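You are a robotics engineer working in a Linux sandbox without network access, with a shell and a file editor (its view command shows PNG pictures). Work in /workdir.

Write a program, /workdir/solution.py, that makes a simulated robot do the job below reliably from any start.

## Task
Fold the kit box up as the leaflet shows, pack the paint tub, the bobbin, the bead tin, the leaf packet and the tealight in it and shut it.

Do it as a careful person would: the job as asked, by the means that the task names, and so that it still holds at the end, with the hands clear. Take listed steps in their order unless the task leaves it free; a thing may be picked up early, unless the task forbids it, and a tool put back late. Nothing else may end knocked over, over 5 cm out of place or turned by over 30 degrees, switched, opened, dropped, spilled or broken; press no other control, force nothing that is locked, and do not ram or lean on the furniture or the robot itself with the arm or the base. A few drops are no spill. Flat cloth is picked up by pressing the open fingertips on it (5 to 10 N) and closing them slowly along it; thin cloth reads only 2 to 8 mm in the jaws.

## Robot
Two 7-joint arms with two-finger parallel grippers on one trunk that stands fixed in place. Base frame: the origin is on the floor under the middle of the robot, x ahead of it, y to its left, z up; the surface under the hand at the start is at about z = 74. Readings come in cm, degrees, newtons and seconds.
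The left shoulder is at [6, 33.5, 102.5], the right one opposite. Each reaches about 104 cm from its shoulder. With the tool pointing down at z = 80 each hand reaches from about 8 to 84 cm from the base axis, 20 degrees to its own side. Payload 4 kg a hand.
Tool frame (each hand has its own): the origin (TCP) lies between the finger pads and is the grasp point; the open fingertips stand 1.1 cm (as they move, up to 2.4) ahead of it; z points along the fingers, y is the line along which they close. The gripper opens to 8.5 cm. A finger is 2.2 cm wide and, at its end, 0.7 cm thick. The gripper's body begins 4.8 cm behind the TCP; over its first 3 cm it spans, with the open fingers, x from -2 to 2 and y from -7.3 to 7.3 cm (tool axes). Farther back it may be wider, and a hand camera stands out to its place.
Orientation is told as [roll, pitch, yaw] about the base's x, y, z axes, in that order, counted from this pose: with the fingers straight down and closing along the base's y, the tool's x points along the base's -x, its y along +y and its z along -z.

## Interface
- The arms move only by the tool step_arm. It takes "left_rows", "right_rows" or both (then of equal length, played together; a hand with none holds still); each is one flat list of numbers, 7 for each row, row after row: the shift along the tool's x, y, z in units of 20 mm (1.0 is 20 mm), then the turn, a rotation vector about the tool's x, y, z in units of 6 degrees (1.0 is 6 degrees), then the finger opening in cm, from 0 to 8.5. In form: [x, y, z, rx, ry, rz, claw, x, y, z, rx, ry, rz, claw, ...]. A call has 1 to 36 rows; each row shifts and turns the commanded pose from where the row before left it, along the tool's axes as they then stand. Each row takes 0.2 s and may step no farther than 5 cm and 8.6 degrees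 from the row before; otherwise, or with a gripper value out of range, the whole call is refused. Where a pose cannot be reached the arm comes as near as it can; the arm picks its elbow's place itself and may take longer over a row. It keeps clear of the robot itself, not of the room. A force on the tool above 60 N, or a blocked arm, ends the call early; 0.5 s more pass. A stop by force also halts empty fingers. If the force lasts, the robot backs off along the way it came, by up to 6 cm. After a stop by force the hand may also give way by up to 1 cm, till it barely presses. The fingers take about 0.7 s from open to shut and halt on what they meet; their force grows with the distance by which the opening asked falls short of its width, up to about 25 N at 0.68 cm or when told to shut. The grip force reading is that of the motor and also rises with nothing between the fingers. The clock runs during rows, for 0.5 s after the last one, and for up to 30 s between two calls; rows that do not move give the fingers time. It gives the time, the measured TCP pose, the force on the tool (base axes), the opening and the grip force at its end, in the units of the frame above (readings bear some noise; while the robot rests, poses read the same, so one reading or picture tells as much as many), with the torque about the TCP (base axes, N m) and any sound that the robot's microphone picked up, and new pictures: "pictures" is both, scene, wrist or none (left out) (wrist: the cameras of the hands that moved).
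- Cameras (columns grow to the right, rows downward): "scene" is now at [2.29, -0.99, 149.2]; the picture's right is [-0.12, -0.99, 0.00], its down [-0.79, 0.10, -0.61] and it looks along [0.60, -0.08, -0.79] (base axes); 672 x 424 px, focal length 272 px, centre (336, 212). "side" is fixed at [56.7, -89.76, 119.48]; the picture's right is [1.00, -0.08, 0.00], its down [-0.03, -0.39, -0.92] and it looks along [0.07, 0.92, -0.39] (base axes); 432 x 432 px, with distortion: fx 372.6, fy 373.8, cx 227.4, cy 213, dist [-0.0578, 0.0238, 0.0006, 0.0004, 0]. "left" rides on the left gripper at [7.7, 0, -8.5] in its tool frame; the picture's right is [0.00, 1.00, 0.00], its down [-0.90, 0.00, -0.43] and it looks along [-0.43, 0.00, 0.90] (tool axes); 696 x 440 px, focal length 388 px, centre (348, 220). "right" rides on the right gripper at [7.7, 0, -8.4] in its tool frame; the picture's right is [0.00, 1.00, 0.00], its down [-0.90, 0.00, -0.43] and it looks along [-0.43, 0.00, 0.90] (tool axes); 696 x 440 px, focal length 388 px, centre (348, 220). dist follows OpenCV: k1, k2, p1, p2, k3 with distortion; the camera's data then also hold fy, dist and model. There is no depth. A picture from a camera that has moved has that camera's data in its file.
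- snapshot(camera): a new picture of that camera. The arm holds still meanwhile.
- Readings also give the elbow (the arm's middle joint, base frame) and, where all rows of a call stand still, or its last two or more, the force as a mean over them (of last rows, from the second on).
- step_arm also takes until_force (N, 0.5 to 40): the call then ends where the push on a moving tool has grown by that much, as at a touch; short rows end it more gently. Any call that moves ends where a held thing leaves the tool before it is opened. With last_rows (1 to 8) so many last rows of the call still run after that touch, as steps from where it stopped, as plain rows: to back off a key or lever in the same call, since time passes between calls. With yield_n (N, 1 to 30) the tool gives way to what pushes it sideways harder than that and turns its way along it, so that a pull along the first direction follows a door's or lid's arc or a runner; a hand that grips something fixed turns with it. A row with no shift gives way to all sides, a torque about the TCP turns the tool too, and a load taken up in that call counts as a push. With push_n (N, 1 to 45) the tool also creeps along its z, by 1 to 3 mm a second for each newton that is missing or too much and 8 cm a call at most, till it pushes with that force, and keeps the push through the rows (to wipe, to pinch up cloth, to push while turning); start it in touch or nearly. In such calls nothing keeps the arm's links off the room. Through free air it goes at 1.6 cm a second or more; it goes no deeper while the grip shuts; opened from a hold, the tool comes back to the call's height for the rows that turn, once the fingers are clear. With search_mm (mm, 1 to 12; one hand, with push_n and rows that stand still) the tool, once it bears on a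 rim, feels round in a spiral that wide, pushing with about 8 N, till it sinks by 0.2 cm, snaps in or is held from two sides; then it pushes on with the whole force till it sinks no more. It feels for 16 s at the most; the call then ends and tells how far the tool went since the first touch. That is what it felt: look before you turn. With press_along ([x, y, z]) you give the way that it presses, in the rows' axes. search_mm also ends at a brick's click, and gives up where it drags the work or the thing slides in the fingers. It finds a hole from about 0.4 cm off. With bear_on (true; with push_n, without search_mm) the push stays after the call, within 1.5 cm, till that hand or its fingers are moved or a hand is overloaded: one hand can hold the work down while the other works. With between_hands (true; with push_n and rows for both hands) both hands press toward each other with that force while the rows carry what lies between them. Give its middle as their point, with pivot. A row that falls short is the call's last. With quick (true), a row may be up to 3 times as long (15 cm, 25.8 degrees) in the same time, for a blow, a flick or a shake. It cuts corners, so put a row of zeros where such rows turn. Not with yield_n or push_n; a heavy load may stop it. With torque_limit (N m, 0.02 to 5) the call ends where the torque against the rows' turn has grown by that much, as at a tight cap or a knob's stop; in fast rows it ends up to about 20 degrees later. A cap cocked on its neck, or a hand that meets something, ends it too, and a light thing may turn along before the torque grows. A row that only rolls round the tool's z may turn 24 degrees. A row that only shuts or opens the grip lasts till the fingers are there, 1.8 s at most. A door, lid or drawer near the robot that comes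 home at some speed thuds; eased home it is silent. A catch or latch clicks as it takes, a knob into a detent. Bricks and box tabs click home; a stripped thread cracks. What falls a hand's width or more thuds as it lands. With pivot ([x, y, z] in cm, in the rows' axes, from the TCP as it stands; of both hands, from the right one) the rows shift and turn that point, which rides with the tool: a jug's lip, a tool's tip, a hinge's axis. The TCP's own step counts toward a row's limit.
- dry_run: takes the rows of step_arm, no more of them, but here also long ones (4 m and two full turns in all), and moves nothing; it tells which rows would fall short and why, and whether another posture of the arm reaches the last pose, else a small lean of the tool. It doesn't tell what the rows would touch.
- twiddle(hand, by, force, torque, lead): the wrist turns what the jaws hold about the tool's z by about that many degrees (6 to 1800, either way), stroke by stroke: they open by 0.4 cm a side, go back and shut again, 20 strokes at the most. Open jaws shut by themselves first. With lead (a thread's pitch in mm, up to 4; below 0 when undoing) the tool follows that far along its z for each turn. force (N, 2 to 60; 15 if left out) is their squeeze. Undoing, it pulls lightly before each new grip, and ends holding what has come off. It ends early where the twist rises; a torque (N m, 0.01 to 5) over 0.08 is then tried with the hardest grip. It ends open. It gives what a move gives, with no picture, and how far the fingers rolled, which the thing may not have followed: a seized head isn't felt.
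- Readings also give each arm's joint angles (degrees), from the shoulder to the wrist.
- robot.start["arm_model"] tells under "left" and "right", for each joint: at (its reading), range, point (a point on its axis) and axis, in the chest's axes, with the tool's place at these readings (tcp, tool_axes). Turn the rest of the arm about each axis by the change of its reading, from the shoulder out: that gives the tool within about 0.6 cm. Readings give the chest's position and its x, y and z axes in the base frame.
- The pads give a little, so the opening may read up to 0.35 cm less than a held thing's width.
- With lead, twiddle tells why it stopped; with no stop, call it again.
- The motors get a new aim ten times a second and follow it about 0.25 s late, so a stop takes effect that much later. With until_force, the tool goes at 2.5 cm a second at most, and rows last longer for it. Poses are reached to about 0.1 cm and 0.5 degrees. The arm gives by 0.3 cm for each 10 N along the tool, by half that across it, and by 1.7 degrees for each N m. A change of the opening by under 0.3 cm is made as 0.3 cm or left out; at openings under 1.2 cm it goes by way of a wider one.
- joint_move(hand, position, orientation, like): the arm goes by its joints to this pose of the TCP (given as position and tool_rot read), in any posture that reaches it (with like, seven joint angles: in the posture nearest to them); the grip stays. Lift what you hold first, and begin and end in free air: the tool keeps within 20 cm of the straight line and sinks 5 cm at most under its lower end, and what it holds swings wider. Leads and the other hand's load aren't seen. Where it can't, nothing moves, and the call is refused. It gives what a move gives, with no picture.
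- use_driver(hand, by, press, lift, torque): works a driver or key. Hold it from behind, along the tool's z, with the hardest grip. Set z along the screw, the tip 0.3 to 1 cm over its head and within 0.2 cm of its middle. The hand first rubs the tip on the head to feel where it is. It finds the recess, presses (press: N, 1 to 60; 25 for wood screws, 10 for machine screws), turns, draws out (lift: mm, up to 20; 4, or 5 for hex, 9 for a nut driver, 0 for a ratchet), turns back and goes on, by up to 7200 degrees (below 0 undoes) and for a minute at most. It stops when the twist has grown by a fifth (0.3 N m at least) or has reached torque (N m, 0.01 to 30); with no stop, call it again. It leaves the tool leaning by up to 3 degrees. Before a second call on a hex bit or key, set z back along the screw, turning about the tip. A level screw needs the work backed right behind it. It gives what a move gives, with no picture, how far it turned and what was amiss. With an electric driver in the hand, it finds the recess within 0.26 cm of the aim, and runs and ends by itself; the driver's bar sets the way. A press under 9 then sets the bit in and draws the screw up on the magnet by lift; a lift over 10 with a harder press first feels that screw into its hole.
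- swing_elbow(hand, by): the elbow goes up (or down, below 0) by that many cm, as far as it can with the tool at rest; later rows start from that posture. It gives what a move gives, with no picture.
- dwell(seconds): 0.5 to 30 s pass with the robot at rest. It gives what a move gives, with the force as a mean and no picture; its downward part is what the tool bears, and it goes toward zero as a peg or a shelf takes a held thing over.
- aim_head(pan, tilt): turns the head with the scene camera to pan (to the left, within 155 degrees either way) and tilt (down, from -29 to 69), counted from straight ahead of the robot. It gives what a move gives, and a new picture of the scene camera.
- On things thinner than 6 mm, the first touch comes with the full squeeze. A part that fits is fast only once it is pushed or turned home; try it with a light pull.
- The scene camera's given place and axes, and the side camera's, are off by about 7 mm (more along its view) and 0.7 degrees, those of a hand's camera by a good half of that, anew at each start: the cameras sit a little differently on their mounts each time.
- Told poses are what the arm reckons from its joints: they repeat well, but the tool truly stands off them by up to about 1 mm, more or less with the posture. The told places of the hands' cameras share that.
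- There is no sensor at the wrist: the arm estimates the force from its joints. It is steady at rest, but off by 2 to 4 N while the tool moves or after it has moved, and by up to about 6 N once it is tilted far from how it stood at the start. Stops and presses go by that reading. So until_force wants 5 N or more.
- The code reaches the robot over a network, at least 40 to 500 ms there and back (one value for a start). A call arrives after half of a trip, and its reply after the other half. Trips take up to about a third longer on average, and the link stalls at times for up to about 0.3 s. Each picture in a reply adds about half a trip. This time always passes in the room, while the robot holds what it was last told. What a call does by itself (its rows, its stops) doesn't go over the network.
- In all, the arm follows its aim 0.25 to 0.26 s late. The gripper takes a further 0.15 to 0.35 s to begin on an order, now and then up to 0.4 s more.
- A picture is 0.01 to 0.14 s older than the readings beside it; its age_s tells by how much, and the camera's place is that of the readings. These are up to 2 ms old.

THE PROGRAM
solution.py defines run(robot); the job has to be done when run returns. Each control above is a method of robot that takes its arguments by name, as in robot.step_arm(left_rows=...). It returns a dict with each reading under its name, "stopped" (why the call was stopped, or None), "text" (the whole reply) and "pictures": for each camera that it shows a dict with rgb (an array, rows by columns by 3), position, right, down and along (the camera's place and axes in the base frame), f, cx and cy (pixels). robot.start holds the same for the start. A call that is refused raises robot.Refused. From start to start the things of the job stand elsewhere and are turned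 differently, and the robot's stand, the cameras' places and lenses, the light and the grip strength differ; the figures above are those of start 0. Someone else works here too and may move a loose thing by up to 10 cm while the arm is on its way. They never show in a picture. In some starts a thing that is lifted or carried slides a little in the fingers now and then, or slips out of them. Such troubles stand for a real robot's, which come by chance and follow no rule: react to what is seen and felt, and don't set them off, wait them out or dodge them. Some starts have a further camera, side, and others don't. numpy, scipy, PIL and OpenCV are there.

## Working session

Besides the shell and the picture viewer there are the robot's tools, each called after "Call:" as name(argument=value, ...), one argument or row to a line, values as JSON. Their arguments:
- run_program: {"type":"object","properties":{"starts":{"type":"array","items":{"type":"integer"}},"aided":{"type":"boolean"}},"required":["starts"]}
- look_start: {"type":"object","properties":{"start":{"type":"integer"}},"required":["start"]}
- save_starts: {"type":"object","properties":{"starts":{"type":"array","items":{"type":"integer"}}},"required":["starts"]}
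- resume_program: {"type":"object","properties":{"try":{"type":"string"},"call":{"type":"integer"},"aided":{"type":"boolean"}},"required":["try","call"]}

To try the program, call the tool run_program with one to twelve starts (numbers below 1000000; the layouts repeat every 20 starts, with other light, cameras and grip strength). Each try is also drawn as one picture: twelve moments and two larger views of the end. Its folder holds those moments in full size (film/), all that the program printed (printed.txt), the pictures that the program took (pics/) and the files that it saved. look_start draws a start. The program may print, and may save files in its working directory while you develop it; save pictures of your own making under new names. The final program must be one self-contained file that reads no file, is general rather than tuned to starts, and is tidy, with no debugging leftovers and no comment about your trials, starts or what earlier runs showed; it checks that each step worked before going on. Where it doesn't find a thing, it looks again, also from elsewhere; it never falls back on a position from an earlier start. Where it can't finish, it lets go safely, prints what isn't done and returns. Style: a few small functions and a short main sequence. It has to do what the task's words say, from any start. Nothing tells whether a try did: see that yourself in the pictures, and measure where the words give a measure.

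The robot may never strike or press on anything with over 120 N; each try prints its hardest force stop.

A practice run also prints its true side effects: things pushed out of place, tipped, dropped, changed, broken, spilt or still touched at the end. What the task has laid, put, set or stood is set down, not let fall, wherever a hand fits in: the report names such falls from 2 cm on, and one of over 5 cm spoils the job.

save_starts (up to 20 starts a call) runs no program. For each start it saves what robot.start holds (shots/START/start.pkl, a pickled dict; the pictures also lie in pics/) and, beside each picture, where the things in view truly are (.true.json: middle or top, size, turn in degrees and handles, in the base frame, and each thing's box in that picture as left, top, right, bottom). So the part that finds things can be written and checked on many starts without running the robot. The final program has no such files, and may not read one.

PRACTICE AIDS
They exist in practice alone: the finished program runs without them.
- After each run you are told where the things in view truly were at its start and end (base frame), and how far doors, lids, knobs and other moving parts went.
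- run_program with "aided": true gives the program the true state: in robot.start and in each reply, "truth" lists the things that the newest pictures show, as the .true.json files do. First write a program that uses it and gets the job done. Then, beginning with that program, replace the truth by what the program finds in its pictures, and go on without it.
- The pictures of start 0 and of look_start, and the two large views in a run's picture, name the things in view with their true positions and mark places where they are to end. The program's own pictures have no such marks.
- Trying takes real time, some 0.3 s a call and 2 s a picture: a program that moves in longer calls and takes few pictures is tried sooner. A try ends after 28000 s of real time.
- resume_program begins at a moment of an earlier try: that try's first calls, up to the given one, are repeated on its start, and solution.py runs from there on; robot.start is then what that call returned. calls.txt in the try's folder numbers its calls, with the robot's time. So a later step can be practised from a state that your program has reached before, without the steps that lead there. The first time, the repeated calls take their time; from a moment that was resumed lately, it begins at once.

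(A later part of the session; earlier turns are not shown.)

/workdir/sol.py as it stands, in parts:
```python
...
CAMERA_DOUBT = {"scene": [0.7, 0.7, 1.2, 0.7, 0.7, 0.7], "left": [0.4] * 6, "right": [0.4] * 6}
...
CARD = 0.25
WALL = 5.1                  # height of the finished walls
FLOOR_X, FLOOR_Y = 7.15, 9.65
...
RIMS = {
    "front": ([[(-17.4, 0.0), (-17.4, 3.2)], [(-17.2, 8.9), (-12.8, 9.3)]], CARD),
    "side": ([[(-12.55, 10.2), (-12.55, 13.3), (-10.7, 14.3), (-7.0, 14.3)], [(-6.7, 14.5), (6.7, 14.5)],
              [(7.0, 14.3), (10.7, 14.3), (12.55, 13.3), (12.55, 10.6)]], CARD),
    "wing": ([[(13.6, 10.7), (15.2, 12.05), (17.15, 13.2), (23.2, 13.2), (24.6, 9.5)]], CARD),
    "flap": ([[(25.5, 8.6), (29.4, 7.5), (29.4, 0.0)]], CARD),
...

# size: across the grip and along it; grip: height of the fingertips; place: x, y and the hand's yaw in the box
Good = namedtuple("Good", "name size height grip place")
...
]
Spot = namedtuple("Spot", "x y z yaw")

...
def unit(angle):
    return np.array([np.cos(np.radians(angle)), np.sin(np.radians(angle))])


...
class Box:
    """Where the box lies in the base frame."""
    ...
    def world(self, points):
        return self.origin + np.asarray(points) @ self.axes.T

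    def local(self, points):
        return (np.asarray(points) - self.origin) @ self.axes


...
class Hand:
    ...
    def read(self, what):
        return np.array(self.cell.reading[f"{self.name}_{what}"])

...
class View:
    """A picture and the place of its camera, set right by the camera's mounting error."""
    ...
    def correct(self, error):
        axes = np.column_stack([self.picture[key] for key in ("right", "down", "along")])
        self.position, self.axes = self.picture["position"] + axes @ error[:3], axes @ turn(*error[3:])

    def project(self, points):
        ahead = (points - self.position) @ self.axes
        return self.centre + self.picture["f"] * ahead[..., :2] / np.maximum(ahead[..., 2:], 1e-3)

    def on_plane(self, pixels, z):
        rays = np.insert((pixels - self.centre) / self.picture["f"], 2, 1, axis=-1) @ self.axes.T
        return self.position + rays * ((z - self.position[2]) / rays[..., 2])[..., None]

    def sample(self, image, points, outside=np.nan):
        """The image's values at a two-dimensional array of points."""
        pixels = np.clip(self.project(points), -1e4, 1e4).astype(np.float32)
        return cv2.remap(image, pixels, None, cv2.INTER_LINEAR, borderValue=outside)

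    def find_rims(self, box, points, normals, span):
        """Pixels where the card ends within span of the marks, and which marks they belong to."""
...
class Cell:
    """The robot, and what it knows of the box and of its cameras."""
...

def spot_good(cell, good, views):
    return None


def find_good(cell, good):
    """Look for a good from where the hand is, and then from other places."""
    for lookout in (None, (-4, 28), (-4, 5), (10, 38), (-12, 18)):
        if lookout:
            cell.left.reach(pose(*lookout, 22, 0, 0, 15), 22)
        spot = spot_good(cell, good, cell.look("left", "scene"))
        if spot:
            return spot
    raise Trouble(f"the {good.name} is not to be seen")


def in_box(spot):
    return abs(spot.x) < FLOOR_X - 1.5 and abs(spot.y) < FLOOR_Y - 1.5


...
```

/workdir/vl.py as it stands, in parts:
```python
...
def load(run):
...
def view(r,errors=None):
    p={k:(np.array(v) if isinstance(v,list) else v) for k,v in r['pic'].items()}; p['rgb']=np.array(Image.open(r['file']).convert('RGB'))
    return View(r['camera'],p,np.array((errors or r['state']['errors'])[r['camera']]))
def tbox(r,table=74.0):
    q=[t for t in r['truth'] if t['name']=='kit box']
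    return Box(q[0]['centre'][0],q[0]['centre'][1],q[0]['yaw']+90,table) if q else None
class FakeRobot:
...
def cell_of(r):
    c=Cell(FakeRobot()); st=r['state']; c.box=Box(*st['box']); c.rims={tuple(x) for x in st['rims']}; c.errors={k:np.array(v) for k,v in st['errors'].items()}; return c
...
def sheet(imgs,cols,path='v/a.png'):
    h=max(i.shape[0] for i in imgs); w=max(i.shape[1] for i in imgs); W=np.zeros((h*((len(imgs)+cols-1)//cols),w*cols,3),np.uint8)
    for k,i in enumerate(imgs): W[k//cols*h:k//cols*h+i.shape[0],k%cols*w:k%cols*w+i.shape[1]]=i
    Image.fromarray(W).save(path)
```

View /workdir/v/a.png

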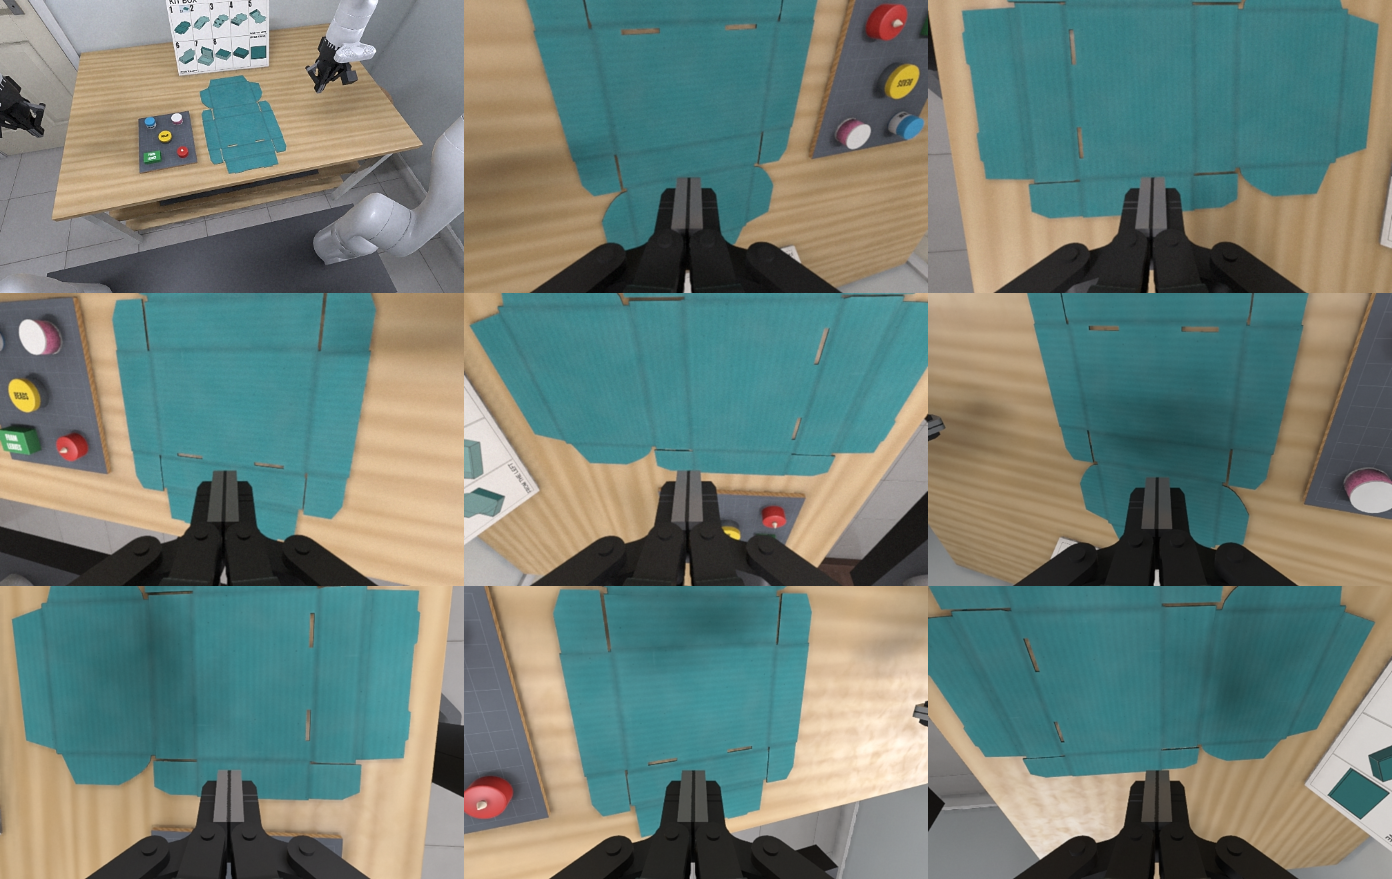

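View /workdir/v/b.png

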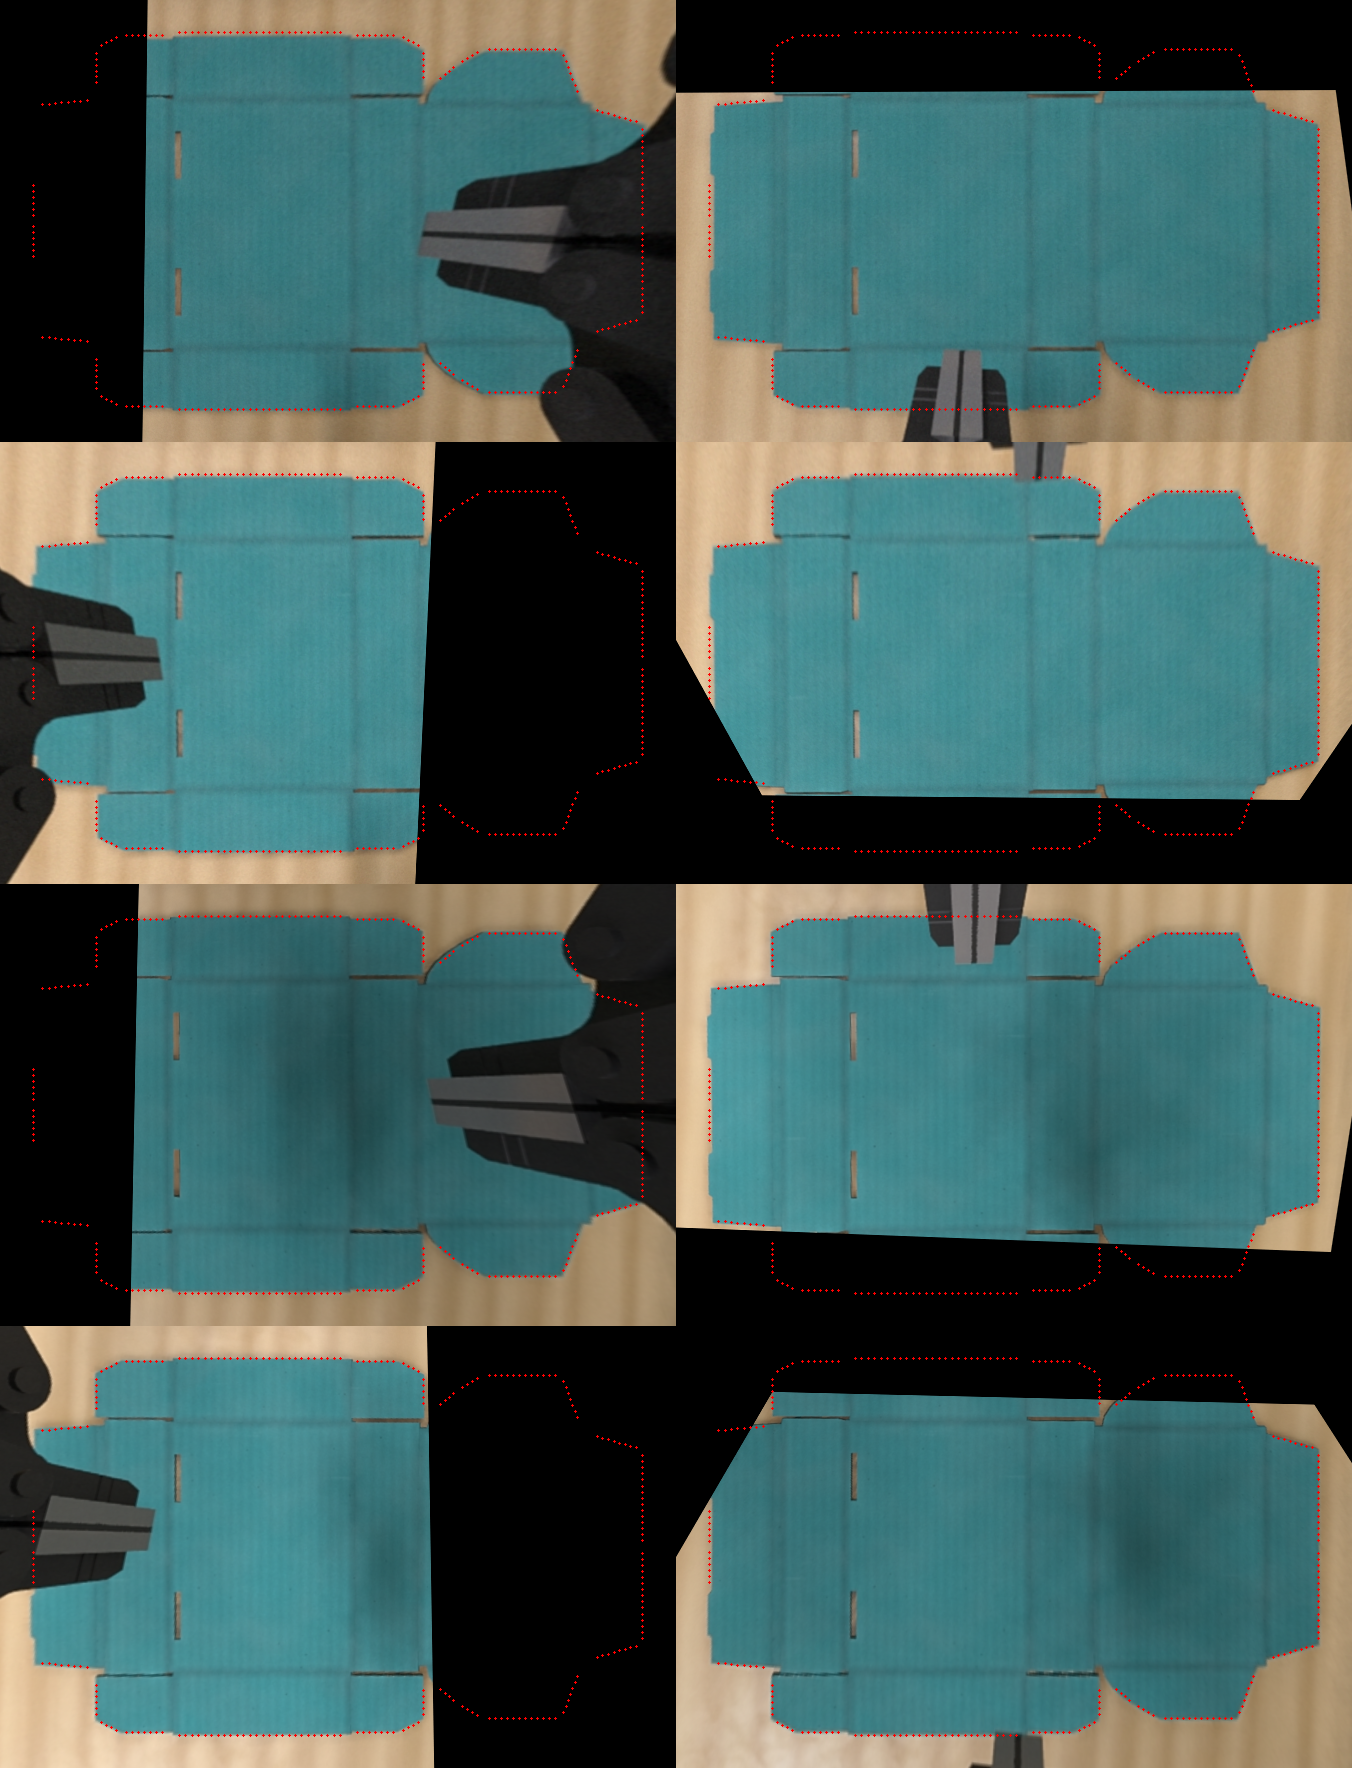

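```bash
cd /workdir && cat > t2.py <<'EOF'
from vl import *
import sys
R=load(sys.argv[1]); err=R[10]['state']['errors']; tb=tbox(R[1])
V=[view(r,err) for r in R[1:10]]
segs=[]; P=[];N=[];S=[]
for name in ('front','side','wing','flap'):
    lines,z=RIMS[name]
    for line in map(np.array,lines):
        for a,b in zip(line,line[1:]):
            L=np.linalg.norm(b-a)
            for side in (1,-1):
                for x,y in np.linspace(a,b,int(L/.5)+2)[1:-1]:
                    P.append((x,y*side,z)); N.append(((a[1]-b[1])/L,(b[0]-a[0])/L*side,0)); S.append(len(segs))
            segs.append((name,a,b))
P,N,S=map(np.array,(P,N,S))
found=[v.find_rims(Box(*R[10]['state']['box']),P,N,0.5) for v in V]
names=['scene','left','right']; f0=[v.picture['f'] for v in V]
def run(free_box,free_seg,free_f,wp=0.1):
    def res(x,show=False):
        box=Box(tb.x+x[0]*free_box,tb.y+x[1]*free_box,x[2]*free_box,74.0); E=dict(zip(names,x[3:21].reshape(3,6))); F=dict(zip(names,x[21:24])); out=[]
        for v,f,(px,g) in zip(V,f0,found):
            v.correct(E[v.name]); v.picture['f']=f*(1+0.01*F[v.name]*free_f)
            r=((box.local(v.on_plane(px,74+P[g,2]))-P[g])*N[g]).sum(1)-x[24:][S[g]]*free_seg; out.append(r)
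            if show:
                A=np.c_[N[g,:2],(P[g,0]*N[g,1]-P[g,1]*N[g,0])*np.pi/180]; k=abs(r)<.3
                print(v.name,g.sum(),'mad %.3f'%np.median(abs(r)),'own shift',np.linalg.lstsq(A[k],r[k],rcond=None)[0])
        return np.concatenate(out+[wp*E[n]/CAMERA_DOUBT[n] for n in names]+[0.01*x[:3],0.01*x[21:]])
    x=least_squares(res,np.zeros(24+len(segs)),loss='cauchy',f_scale=0.08).x; res(x,True)
    print('box',x[:3],'f',x[21:24]); print(x[3:21].reshape(3,6)); return x
x=run(0,1,0)
for s,o in zip(segs,x[24:]): print(s,round(o,2))
run(1,1,0); run(1,1,1)
EOF
python3 t2.py 56
```

```text
scene 246 mad 0.019 own shift [ 0.  0. -0.]
right 151 mad 0.035 own shift [ 0.04 -0.02 -0.02]
right 145 mad 0.033 own shift [ 0.07 -0.    0.02]
right 127 mad 0.015 own shift [ 0.07 -0.   -0.01]
right 147 mad 0.013 own shift [ 0.01  0.01 -0.01]
left 154 mad 0.176 own shift [-0.01  0.2  -0.15]
left 140 mad 0.076 own shift [-0.06  0.11 -0.23]
left 129 mad 0.045 own shift [-0.09  0.05 -0.16]
left 156 mad 0.052 own shift [-0.07  0.07 -0.22]
box [0. 0. 0.] f [ 0. -0.  0.]
[[-0.32  0.31 -0.93 -0.46  0.49 -0.92]
 [ 0.29 -0.66 -0.94 -0.44 -0.26  0.27]
 [ 0.37 -0.19 -0.45 -0.6   0.12  0.29]]
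('front', array([-17.4,   0. ]), array([-17.4,   3.2])) 0.42
('front', array([-17.2,   8.9]), array([-12.8,   9.3])) 0.32
('side', array([-12.55,  10.2 ]), array([-12.55,  13.3 ])) 0.55
('side', array([-12.55,  13.3 ]), array([-10.7,  14.3])) 0.46
('side', array([-10.7,  14.3]), array([-7. , 14.3])) 0.29
('side', array([-6.7, 14.5]), array([ 6.7, 14.5])) 0.27
('side', array([ 7. , 14.3]), array([10.7, 14.3])) 0.27
('side', array([10.7, 14.3]), array([12.55, 13.3 ])) 0.23
('side', array([12.55, 13.3 ]), array([12.55, 10.6 ])) 0.05
('wing', array([13.6, 10.7]), array([15.2 , 12.05])) 0.28
('wing', array([15.2 , 12.05]), array([17.15, 13.2 ])) 0.21
('wing', array([17.15, 13.2 ]), array([23.2, 13.2])) 0.3
('wing', array([23.2, 13.2]), array([24.6,  9.5])) 0.34
('flap', array([25.5,  8.6]), array([29.4,  7.5])) 0.28
('flap', array([29.4,  7.5]), array([29.4,  0. ])) 0.41
scene 246 mad 0.021 own shift [ 0.  0. -0.]
right 151 mad 0.113 own shift [ 0.06 -0.15  0.06]
right 145 mad 0.040 own shift [ 0.04 -0.06  0.14]
right 127 mad 0.033 own shift [ 0.07 -0.03  0.1 ]
right 147 mad 0.013 own shift [-0.   -0.01 -0.03]
left 154 mad 0.073 own shift [0.03 0.07 0.05]
left 140 mad 0.039 own shift [ 0.01  0.04 -0.03]
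left 129 mad 0.022 own shift [-0.03  0.02  0.  ]
left 156 mad 0.042 own shift [-0.05  0.05 -0.17]
box [-0.08  0.09 -0.49] f [ 0. -0.  0.]
[[-0.95  0.27 -1.55 -0.52  0.78 -0.5 ]
 [ 0.18 -0.41 -1.06 -0.14 -0.23  0.57]
 [ 0.33 -0.27 -0.64 -0.78  0.04  0.66]]
scene 246 mad 0.021 own shift [ 0.  0. -0.]
right 151 mad 0.037 own shift [ 0.04 -0.04  0.02]
right 145 mad 0.042 own shift [ 0.06 -0.07  0.16]
right 127 mad 0.027 own shift [ 0.07 -0.02  0.1 ]
right 147 mad 0.027 own shift [-0.01 -0.01 -0.03]
left 154 mad 0.038 own shift [-0.    0.02  0.06]
left 140 mad 0.043 own shift [ 0.01  0.08 -0.04]
left 129 mad 0.028 own shift [-0.05  0.   -0.03]
left 156 mad 0.048 own shift [-0.04  0.06 -0.16]
box [-0.09  0.08 -0.46] f [ 0.49 -2.83 -2.81]
[[-0.8   0.39 -1.03 -0.39  0.72 -0.53]
 [ 0.13 -0.19  0.17  0.3  -0.18  0.54]
 [ 0.44  0.01  0.58 -0.25 -0.07  0.65]]
```

```bash
cd /workdir && cat > t3.py <<'EOF'
from vl import *
import pickle
st={}
crops=[]
for i in range(20):
    s=pickle.load(open(f'shots/{i}/start.pkl','rb'))
    for cam in ('scene','left','right'):
        d=json.load(open(f'shots/{i}/pics/000_{cam}.true.json'))['things']; v=View(cam,s['pictures'][cam],np.zeros(6))
        hsv=cv2.cvtColor(v.rgb,cv2.COLOR_RGB2HSV_FULL).astype(float); hsv[...,0]*=360/256
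        for t in d:
            if t['name'] in ('paint tub','bobbin','bead tin','leaf packet','tealight','kit box','goods work board'):
                l,tp,r,b=t['box']; 
                if min(l,tp)<3 or r>v.rgb.shape[1]-3 or b>v.rgb.shape[0]-3: continue
                c=np.array([*t['centre'][:2],t['foot_top_z'][1]-(1.1 if t['name']=='tealight' else 0)]); rr=1.2 if 'board' not in t['name'] else 4
                P=c+np.array([[*(rr*unit(a)),0] for a in range(0,360,20)]); px=v.project(P).round().astype(int)
                try: q=np.median(v.rgb[px[:,1],px[:,0]],0).astype(np.uint8)
                except IndexError: continue
                h=cv2.cvtColor(q[None,None],cv2.COLOR_RGB2HSV_FULL)[0,0].astype(float); h[0]*=360/256
                if t['name']=='tealight' and h[0]>180: h[0]-=360
                st.setdefault(t['name'],[]).append(h)
    crops.append(cv2.resize(s['pictures']['left']['rgb'],(348,220)))
for k,v in st.items(): v=np.array(v); print(k,len(v)); print(np.percentile(v,[0,10,50,90,100],axis=0).T)
sheet(crops,4)
EOF
python3 t3.py
```

```text
Traceback (most recent call last):
  File "/workdir/t3.py", line 12, in <module>
    l,tp,r,b=t['box'];
             ~^^^^^^^
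KeyError: 'box'
```

View /workdir/v/a.png

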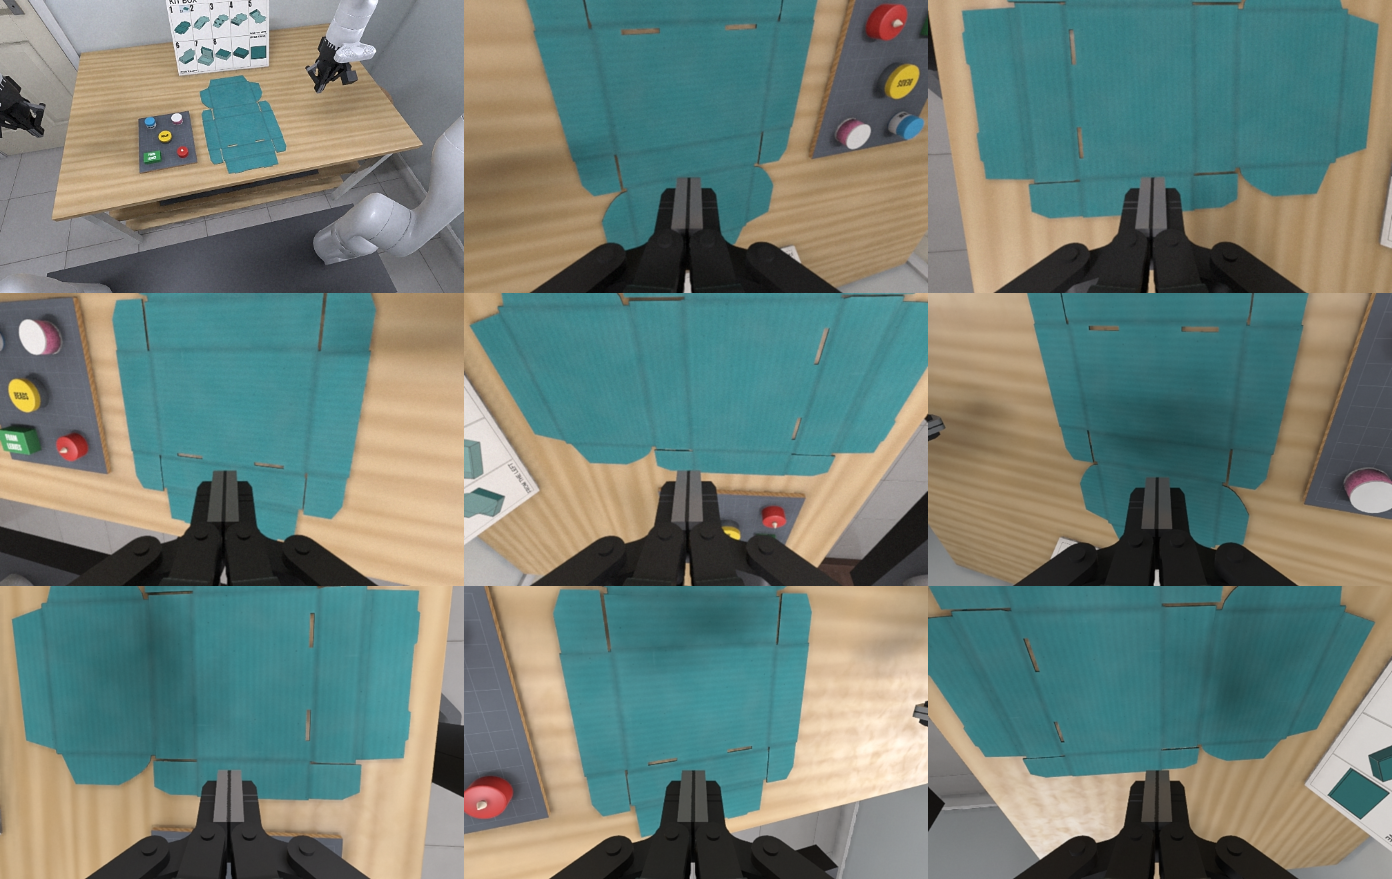

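```bash
cd /workdir && sed -i "s/if t\['name'\] in (/if 'box' in t and t['name'] in (/" t3.py && python3 t3.py
```

```text
kit box 35
[[181.41 182.81 185.62 187.03 189.84]
 [127.   130.4  138.   146.   154.  ]
 [ 68.   134.8  142.   155.   164.  ]]
paint tub 44
[[ 32.34 199.69 201.09 203.91 222.19]
 [ 34.   125.3  162.5  168.   176.  ]
 [ 75.   127.7  181.5  225.8  241.  ]]
bobbin 56
[[  0.    11.25  36.56 312.89 350.16]
 [  0.     2.     8.    22.    96.  ]
 [ 97.   174.5  219.5  244.5  255.  ]]
bead tin 46
[[ 37.97  46.41  49.22  52.03  54.84]
 [ 73.   170.   194.   203.   210.  ]
 [101.   162.   223.5  252.5  255.  ]]
leaf packet 35
[[116.72 120.09 130.78 140.62 151.88]
 [ 29.    40.8   70.   130.6  142.  ]
 [ 87.   122.6  161.   210.4  230.  ]]
tealight 46
[[-15.47  -2.81   1.41   2.81   2.81]
 [ 43.   126.   166.5  178.   186.  ]
 [ 82.   122.   191.   212.   234.  ]]
goods work board 25
[[180.   208.69 219.38 226.41 260.16]
 [  6.    11.8   26.    41.2   61.  ]
 [ 42.    86.4   94.   110.2  127.  ]]
```

View /workdir/v/a.png

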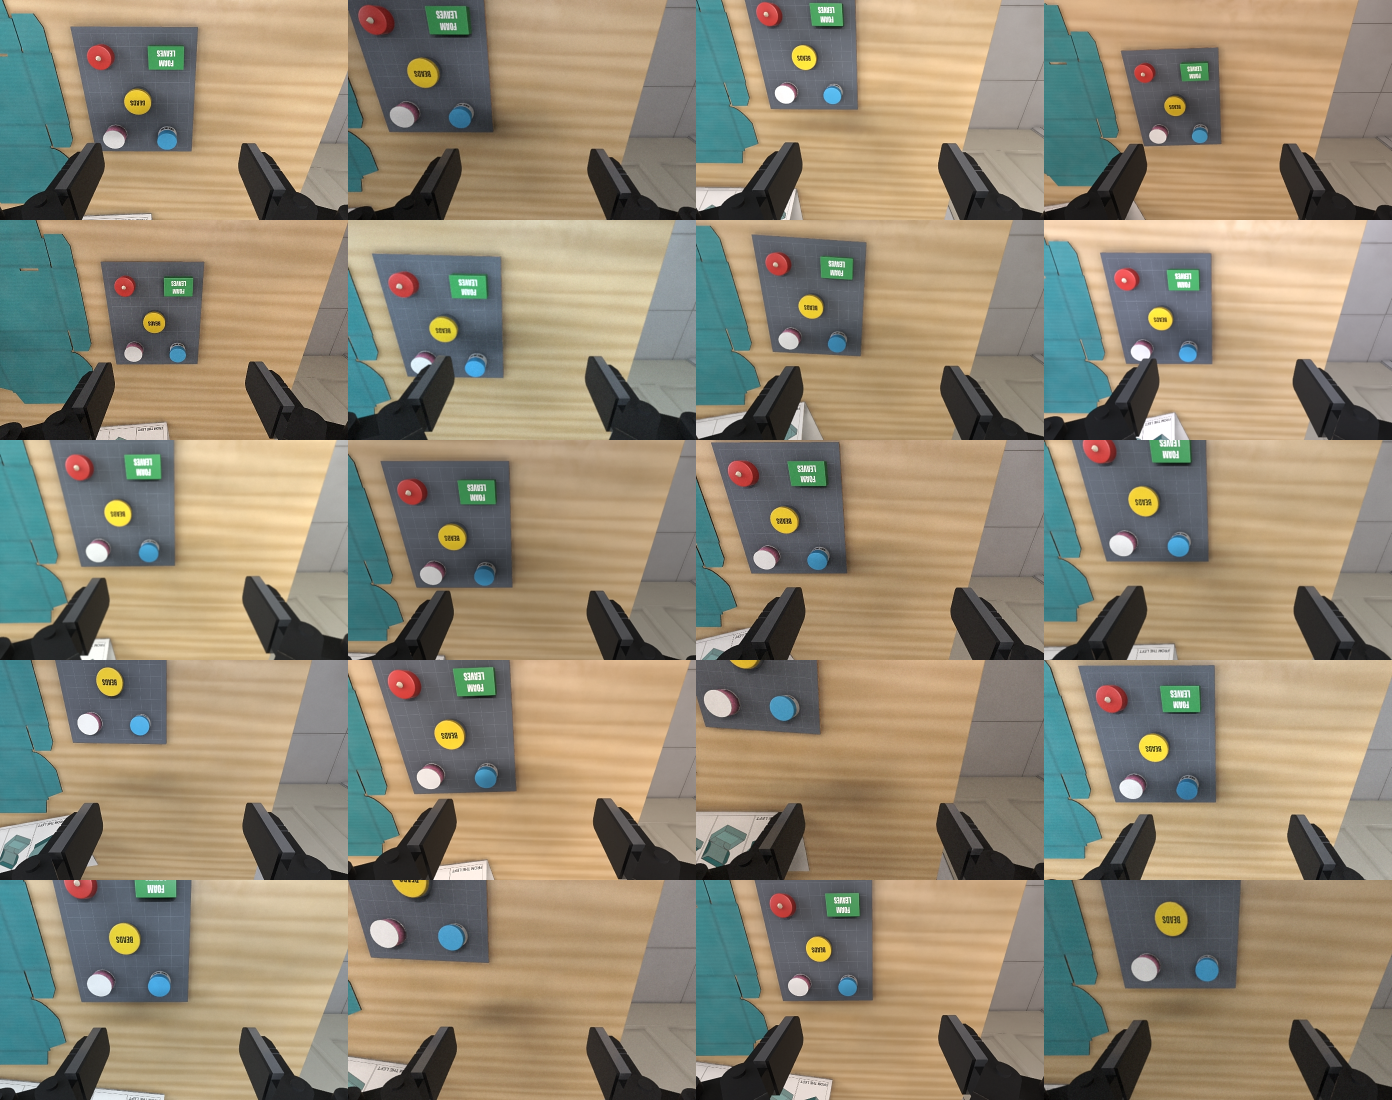

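```bash
cd /workdir && python3 - <<'EOF'
s=open('sol.py').read()
a=s.index('# size: across the grip'); b=s.index('Spot = namedtuple')
s=s[:a]+'''# size: across the grip and along it; grip: height of the fingertips; place: x, y and the hand's yaw in the box;
# hue, saturation: ranges of its telling colour; band: how high that colour lies
Good = namedtuple("Good", "name size height grip place hue saturation band")
GOODS = [
    Good("paint tub", (3.6, 3.6), 3.0, 1.4, (-1.3, 6.2, 90), (195, 220), (100, 255), 2.7),
    Good("bobbin", (4.0, 4.0), 2.4, 0.9, (3.3, -2.7, 180), (0, 360), (0, 45), 2.3),
    Good("bead tin", (4.6, 4.6), 2.2, 0.8, (3.0, 3.7, 180), (40, 65), (145, 255), 2.1),
    Good("leaf packet", (3.6, 5.6), 2.0, 0.6, (-1.9, 0.0, 180), (105, 165), (60, 255), 1.0),
    Good("tealight", (3.8, 3.8), 1.9, 0.6, (-0.7, -6.1, 90), (348, 372), (115, 255), 0.95),
]
'''+s[b:]
a=s.index('def spot_good'); b=s.index('def find_good')
s=s[:a]+'''def blobs(view, good):
    """The outlines of the compact patches that have a good's colour, from the brightest down."""
    hue, saturation, value = cv2.split(cv2.cvtColor(cv2.blur(view.rgb, (3, 3)), cv2.COLOR_RGB2HSV_FULL))
    like = ((hue * 1.406 - good.hue[0]) % 360 <= np.ptp(good.hue)) & (saturation.clip(*good.saturation) == saturation)
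    for least in (30,) if good.saturation[0] else (170, 140, 115, 90):
        mask = cv2.morphologyEx((like & (value > least)).astype(np.uint8), cv2.MORPH_CLOSE, np.ones((3, 3)))
        for contour in cv2.findContours(mask, cv2.RETR_EXTERNAL, cv2.CHAIN_APPROX_NONE)[0]:
            hull = cv2.convexHull(contour)[:, 0]
            whole = hull.min() > 1 and (hull.max(0) < np.array(mask.shape[::-1]) - 2).all()
            if whole and cv2.contourArea(contour) > max(0.8 * cv2.contourArea(hull), 60):
                yield hull


def ground_under(cell, view, x, y):
    """The height of what a good stands on: the box's floor, the wooden table or the grey board."""
    if in_box(Spot(x, y, 0, 0)):
        return CARD
    ring = np.array([[(x, y, BOARD) + 3.3 * np.append(unit(angle), 0) for angle in range(0, 360, 10)]])
    return 0.0 if np.nanmedian(view.sample(view.teal, cell.box.world(ring))) < 0.2 else BOARD


def spot_good(cell, good, views):
    """Where a good stands according to the first view that shows it, or None."""
    def measure(view, hull, ground):
        outline = cell.box.local(view.on_plane(hull, cell.box.table + ground + good.band))[:, :2]
        (x, y), sides, angle = cv2.minAreaRect(outline.astype(np.float32))
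        return np.abs(np.sort(sides) - good.size).max(), Spot(x, y, ground, angle + 90 * (sides[0] < sides[1]))

    for view in views:
        found = []
        for hull in blobs(view, good):
            _, spot = measure(view, hull, BOARD)
            if -22 < spot.x < 36 and -30 < spot.y < 55:
                found.append(measure(view, hull, ground_under(cell, view, spot.x, spot.y)))
        if found and min(found)[0] < 0.6 + 0.8 * (good.height - good.band):
            return min(found)[1]
    return None


'''+s[b:]
s=s.replace("WALL = 5.1 ","BOARD = 0.9                 # thickness of the board under the goods\nWALL = 5.1 ")
open('sol.py','w').write(s)
EOF
cat > t4.py <<'EOF'
from vl import *
import pickle,sys
def test(cell,v,truth,tag):
    out=[]
    for g in GOODS:
        t=[q for q in truth if q['name']==g.name]; s=spot_good(cell,g,[v])
        T=TR.get(g.name)
        vis='box' in t[0] if t else False
        if s: d=np.array(s[:2])-cell.box.local(T['centre'])[:2]; out.append(f"{d[0]:5.2f},{d[1]:5.2f},{s.z:.1f}"+(f" a{(s.yaw-T['yaw']+90)%180-90:3.0f}" if 'leaf' in g.name else ''))
        else: out.append(('     MISS      ' if vis else '       -       ')+('     ' if 'leaf' in g.name else ''))
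    print(tag,' | '.join(out))
if sys.argv[1]=='shots':
  for i in range(20):
    s=pickle.load(open(f'shots/{i}/start.pkl','rb')); TR={}
    for cam in ('scene','left','side'):
        try: TR.update({t['name']:t for t in json.load(open(f'shots/{i}/pics/000_{cam}.true.json'))['things']})
        except FileNotFoundError: pass
    cell=Cell(FakeRobot()); cell.box=Box(*TR['kit box']['centre'][:2],0,74)
    for cam in ('scene','left'):
        test(cell,View(cam,s['pictures'][cam],np.zeros(6)),json.load(open(f'shots/{i}/pics/000_{cam}.true.json'))['things'],f'{i:2d}{cam[0]}')
else:
    R=load(sys.argv[1]); TR={}
    for r in R:
        TR.update({t['name']:t for t in r['truth']})
        if r['call']>=int(sys.argv[2]): test(cell_of(r),view(r),r['truth'],f"{r['call']:3d}{r['camera'][0]}")
EOF
python3 t4.py shots; python3 t4.py 56 27 | grep -v '^ *[0-9]*. *- *| *- *| *- *| *- *| *- *$'
```

```text
 0s -0.38, 1.15,0.9 |  0.25, 1.22,0.9 | -0.09, 0.99,0.9 |      MISS            |  0.21, 1.17,0.9
 0l -0.24,-0.08,0.9 | -0.04,-0.05,0.9 | -0.16,-0.02,0.9 |  0.12,-0.07,0.9 a  0 | -0.01,-0.05,0.9
 1s -0.38, 0.81,0.9 |  0.26, 0.67,0.9 | -0.32, 0.68,0.9 |      MISS            | -0.05, 0.58,0.9
 1l  0.46, 0.35,0.9 |  0.51, 0.51,0.9 |  0.61, 0.65,0.9 |  0.89, 0.30,0.9 a -0 |  0.81, 0.61,0.9
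 2s  1.02, 2.09,0.9 |  1.15, 1.91,0.9 |  0.76, 1.98,0.9 |  1.06, 2.26,0.9 a  1 |  0.82, 1.83,0.9
 2l -0.19, 0.18,0.9 | -0.16, 0.23,0.9 | -0.19, 0.37,0.9 | -0.08, 0.17,0.9 a  0 | -0.10, 0.28,0.9
 3s      MISS       | -0.00, 0.01,0.9 | -0.25, 0.11,0.9 |      MISS            | -0.17,-0.04,0.9
 3l -0.58,-0.40,0.9 | -0.20,-0.32,0.9 | -0.33,-0.23,0.9 | -0.12,-0.51,0.9 a -0 | -0.08,-0.40,0.9
 4s  0.44,-0.20,0.9 |  0.81,-0.00,0.9 |  0.36,-0.01,0.9 |  0.74,-0.09,0.9 a -1 |  0.64,-0.15,0.9
 4l -0.22, 0.23,0.9 |  0.06, 0.36,0.9 | -0.05, 0.34,0.9 |  0.21, 0.18,0.9 a  0 |  0.23, 0.21,0.9
 5s -0.10, 0.19,0.9 |  0.46, 0.23,0.9 | -0.04, 0.25,0.9 |      MISS            |  0.38, 0.30,0.9
 5l -0.73,-0.19,0.9 |      MISS       | -0.48, 0.09,0.9 | -0.13,-0.28,0.9 a -0 | -0.25,-0.09,0.9
 6s -0.31,-0.21,0.9 |  0.27,-0.38,0.9 | -0.27,-0.05,0.9 |  0.11,-0.17,0.9 a  1 |  0.07,-0.36,0.9
 6l -0.28, 0.15,0.9 | -0.14, 0.02,0.9 | -0.17, 0.23,0.9 | -0.01,-0.02,0.9 a -0 | -0.11, 0.00,0.9
 7s      MISS       |  0.65, 0.48,0.9 |  0.44, 0.50,0.9 |      MISS            |  0.58, 0.39,0.9
 7l -0.30, 0.46,0.9 | -0.20, 0.49,0.9 | -0.23, 0.65,0.9 | -0.03, 0.39,0.9 a  0 | -0.04, 0.54,0.9
 8s -0.61,-1.09,0.9 | -0.40,-1.05,0.9 | -0.58,-0.91,0.9 | -0.10,-0.86,0.9 a  1 | -0.26,-0.91,0.9
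 8l -0.49, 0.03,0.9 | -0.30, 0.09,0.9 | -0.34, 0.11,0.9 | -0.21,-0.23,0.9 a  0 | -0.09,-0.10,0.9
 9s  1.36, 0.50,0.9 |  1.63, 0.42,0.9 |  1.21, 0.58,0.9 |      MISS            |  1.30, 0.62,0.9
 9l  0.24,-0.02,0.9 |  0.45, 0.01,0.9 |  0.33, 0.14,0.9 |  0.53,-0.19,0.9 a  0 |  0.44,-0.11,0.9
10s -0.85,-0.65,0.9 | -0.36,-0.92,0.9 | -0.63,-0.60,0.9 |      MISS            | -0.36,-0.59,0.9
10l -0.01, 0.19,0.9 |  0.10,-0.07,0.9 | -0.10, 0.32,0.9 | -0.15, 0.14,0.9 a  0 | -0.27, 0.02,0.9
11s  0.48, 1.54,0.9 |  0.73, 1.45,0.9 |  0.25, 1.40,0.9 |      MISS            |  0.40, 1.27,0.9
11l -0.31,-0.15,0.9 | -0.27,-0.37,0.9 | -0.47,-0.14,0.9 |      MISS            |      MISS      
12s -0.48, 0.29,0.9 | -0.59, 0.36,0.9 | -0.65, 0.25,0.9 | -0.17, 0.58,0.9 a  1 | -0.47, 0.36,0.9
12l  0.05,-0.14,0.9 | -0.03,-0.14,0.9 | -0.05,-0.07,0.9 |        -             |        -       
13s -2.37,-0.83,0.9 | -1.97,-0.65,0.9 | -2.22,-0.62,0.9 | -1.48,-0.53,0.9 a -0 | -1.64,-0.31,0.9
13l -0.45, 0.22,0.9 | -0.26, 0.25,0.9 | -0.41, 0.40,0.9 | -0.24, 0.07,0.9 a -0 | -0.20, 0.19,0.9
14s  0.06,-0.77,0.9 |  0.51,-0.51,0.9 |  0.12,-0.62,0.9 |  0.54,-0.60,0.9 a  3 |  0.51,-0.60,0.9
14l  0.01, 0.24,0.9 |  0.09, 0.30,0.9 |      MISS       |        -             |        -       
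15s  0.33, 0.16,0.9 |  0.86,-0.08,0.9 |  0.37, 0.00,0.9 |      MISS            |  0.46,-0.08,0.9
15l  0.76, 0.46,0.9 |  0.89, 0.50,0.9 |  0.84, 0.64,0.9 |  1.03, 0.34,0.9 a  0 |  1.04, 0.48,0.9
16s -0.44, 0.55,0.9 | -0.48, 0.58,0.9 | -0.63, 0.61,0.9 | -0.29, 0.69,0.9 a  0 | -0.39, 0.61,0.9
16l  0.35, 0.17,0.9 |  0.39, 0.28,0.9 |  0.42, 0.31,0.9 |      MISS            |      MISS      
17s -0.30,-0.22,0.9 | -0.01,-0.15,0.9 | -0.34,-0.28,0.9 |  0.01,-0.04,0.9 a  1 | -0.04,-0.26,0.9
17l  0.39, 0.27,0.9 |  0.45, 0.34,0.9 |      MISS       |        -             |        -       
18s  1.70,-1.56,0.9 |  1.96,-1.50,0.9 |  1.62,-1.30,0.9 |      MISS            |  1.79,-1.32,0.9
18l -0.72, 0.14,0.9 | -0.50, 0.28,0.9 | -0.59, 0.22,0.9 | -0.47,-0.09,0.9 a  0 | -0.34, 0.03,0.9
19s -0.79,-1.81,0.9 | -0.73,-1.80,0.9 | -0.94,-1.72,0.9 | -0.56,-1.58,0.9 a  1 | -0.54,-1.73,0.9
19l -0.35,-0.05,0.9 | -0.38,-0.14,0.9 | -0.40, 0.01,0.9 |        -             |        -       
 27s -0.20,-0.25,0.9 |  0.18,-0.06,0.9 | -0.11,-0.17,0.9 |        -             |  0.24,-0.04,0.9
 28l        -        | -0.02, 0.10,0.9 |        -        |        -             | -0.02, 0.14,0.9
 32s -0.18,-0.18,0.9 |  0.10,-0.08,0.9 | -0.16,-0.08,0.9 |        -             |  0.30, 0.02,0.9
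 51s -0.20,-0.25,0.9 |        -        | -0.11,-0.17,0.9 |        -             |  0.25,-0.01,0.9
 52l        -        | -0.05, 0.10,0.9 |        -        |        -             | -0.02, 0.09,0.9
 56s -0.21,-0.21,0.9 |        -        | -0.16,-0.08,0.9 |        -             |  0.27,-0.05,0.9
 57l        -        | -0.02, 0.12,0.9 |        -        |        -             | -0.00, 0.09,0.9
 75s -0.20,-0.25,0.9 |        -        | -0.12,-0.17,0.9 |        -             |  0.32, 0.02,0.9
 76l        -        | -0.03, 0.09,0.9 |        -        |        -             | -0.02, 0.06,0.9
 80s -0.20,-0.21,0.9 |        -        | -0.10,-0.14,0.9 |        -             |  0.30, 0.03,0.9
 81l        -        | -0.03, 0.11,0.9 |        -        |        -             | -0.02, 0.08,0.9
 96s -0.20,-0.26,0.9 |        -        | -0.09,-0.15,0.9 |        -             |  0.25, 0.02,0.9
 97l        -        | -0.03, 0.11,0.9 |        -        |        -             | -0.02, 0.09,0.9
101s -0.19,-0.17,0.9 |  0.16,-0.04,0.9 | -0.14,-0.15,0.9 |        -             |  0.29, 0.04,0.9
119s -0.20,-0.26,0.9 |        -        |        -        |        -             |        -       
120l        -        |        -        |        -        |        -             | -0.10, 0.12,0.9
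124s -0.20,-0.24,0.9 |        -        |        -        |        -             |        -       
125l        -        |        -        | -0.49,-0.09,0.9 |        -             | -0.09, 0.06,0.9
132s -0.21,-0.22,0.9 |  0.03,-0.02,0.9 | -0.13,-0.17,0.9 |        -             |  0.28, 0.06,0.9
135s -0.21,-0.20,0.9 |  0.03,-0.02,0.9 | -0.14,-0.17,0.9 |        -             |  0.29, 0.02,0.9
```

```bash
cd /workdir && python3 - <<'EOF'
from vl import *
R=load(56)
sheet([cv2.resize(view(r).rgb,(464,293)) for r in R if r['call'] in (47,71,92,113,96,97,98,119,120,121,125,126)],3)
print([(r['call'],r['camera']) for r in R if r['call'] in (47,71,92,113,96,97,98,119,120,121,125,126)])
EOF
```

```text
[(47, 'right'), (71, 'left'), (92, 'left'), (96, 'scene'), (97, 'left'), (98, 'right'), (113, 'right'), (119, 'scene'), (120, 'left'), (121, 'right'), (125, 'left'), (126, 'right')]
```

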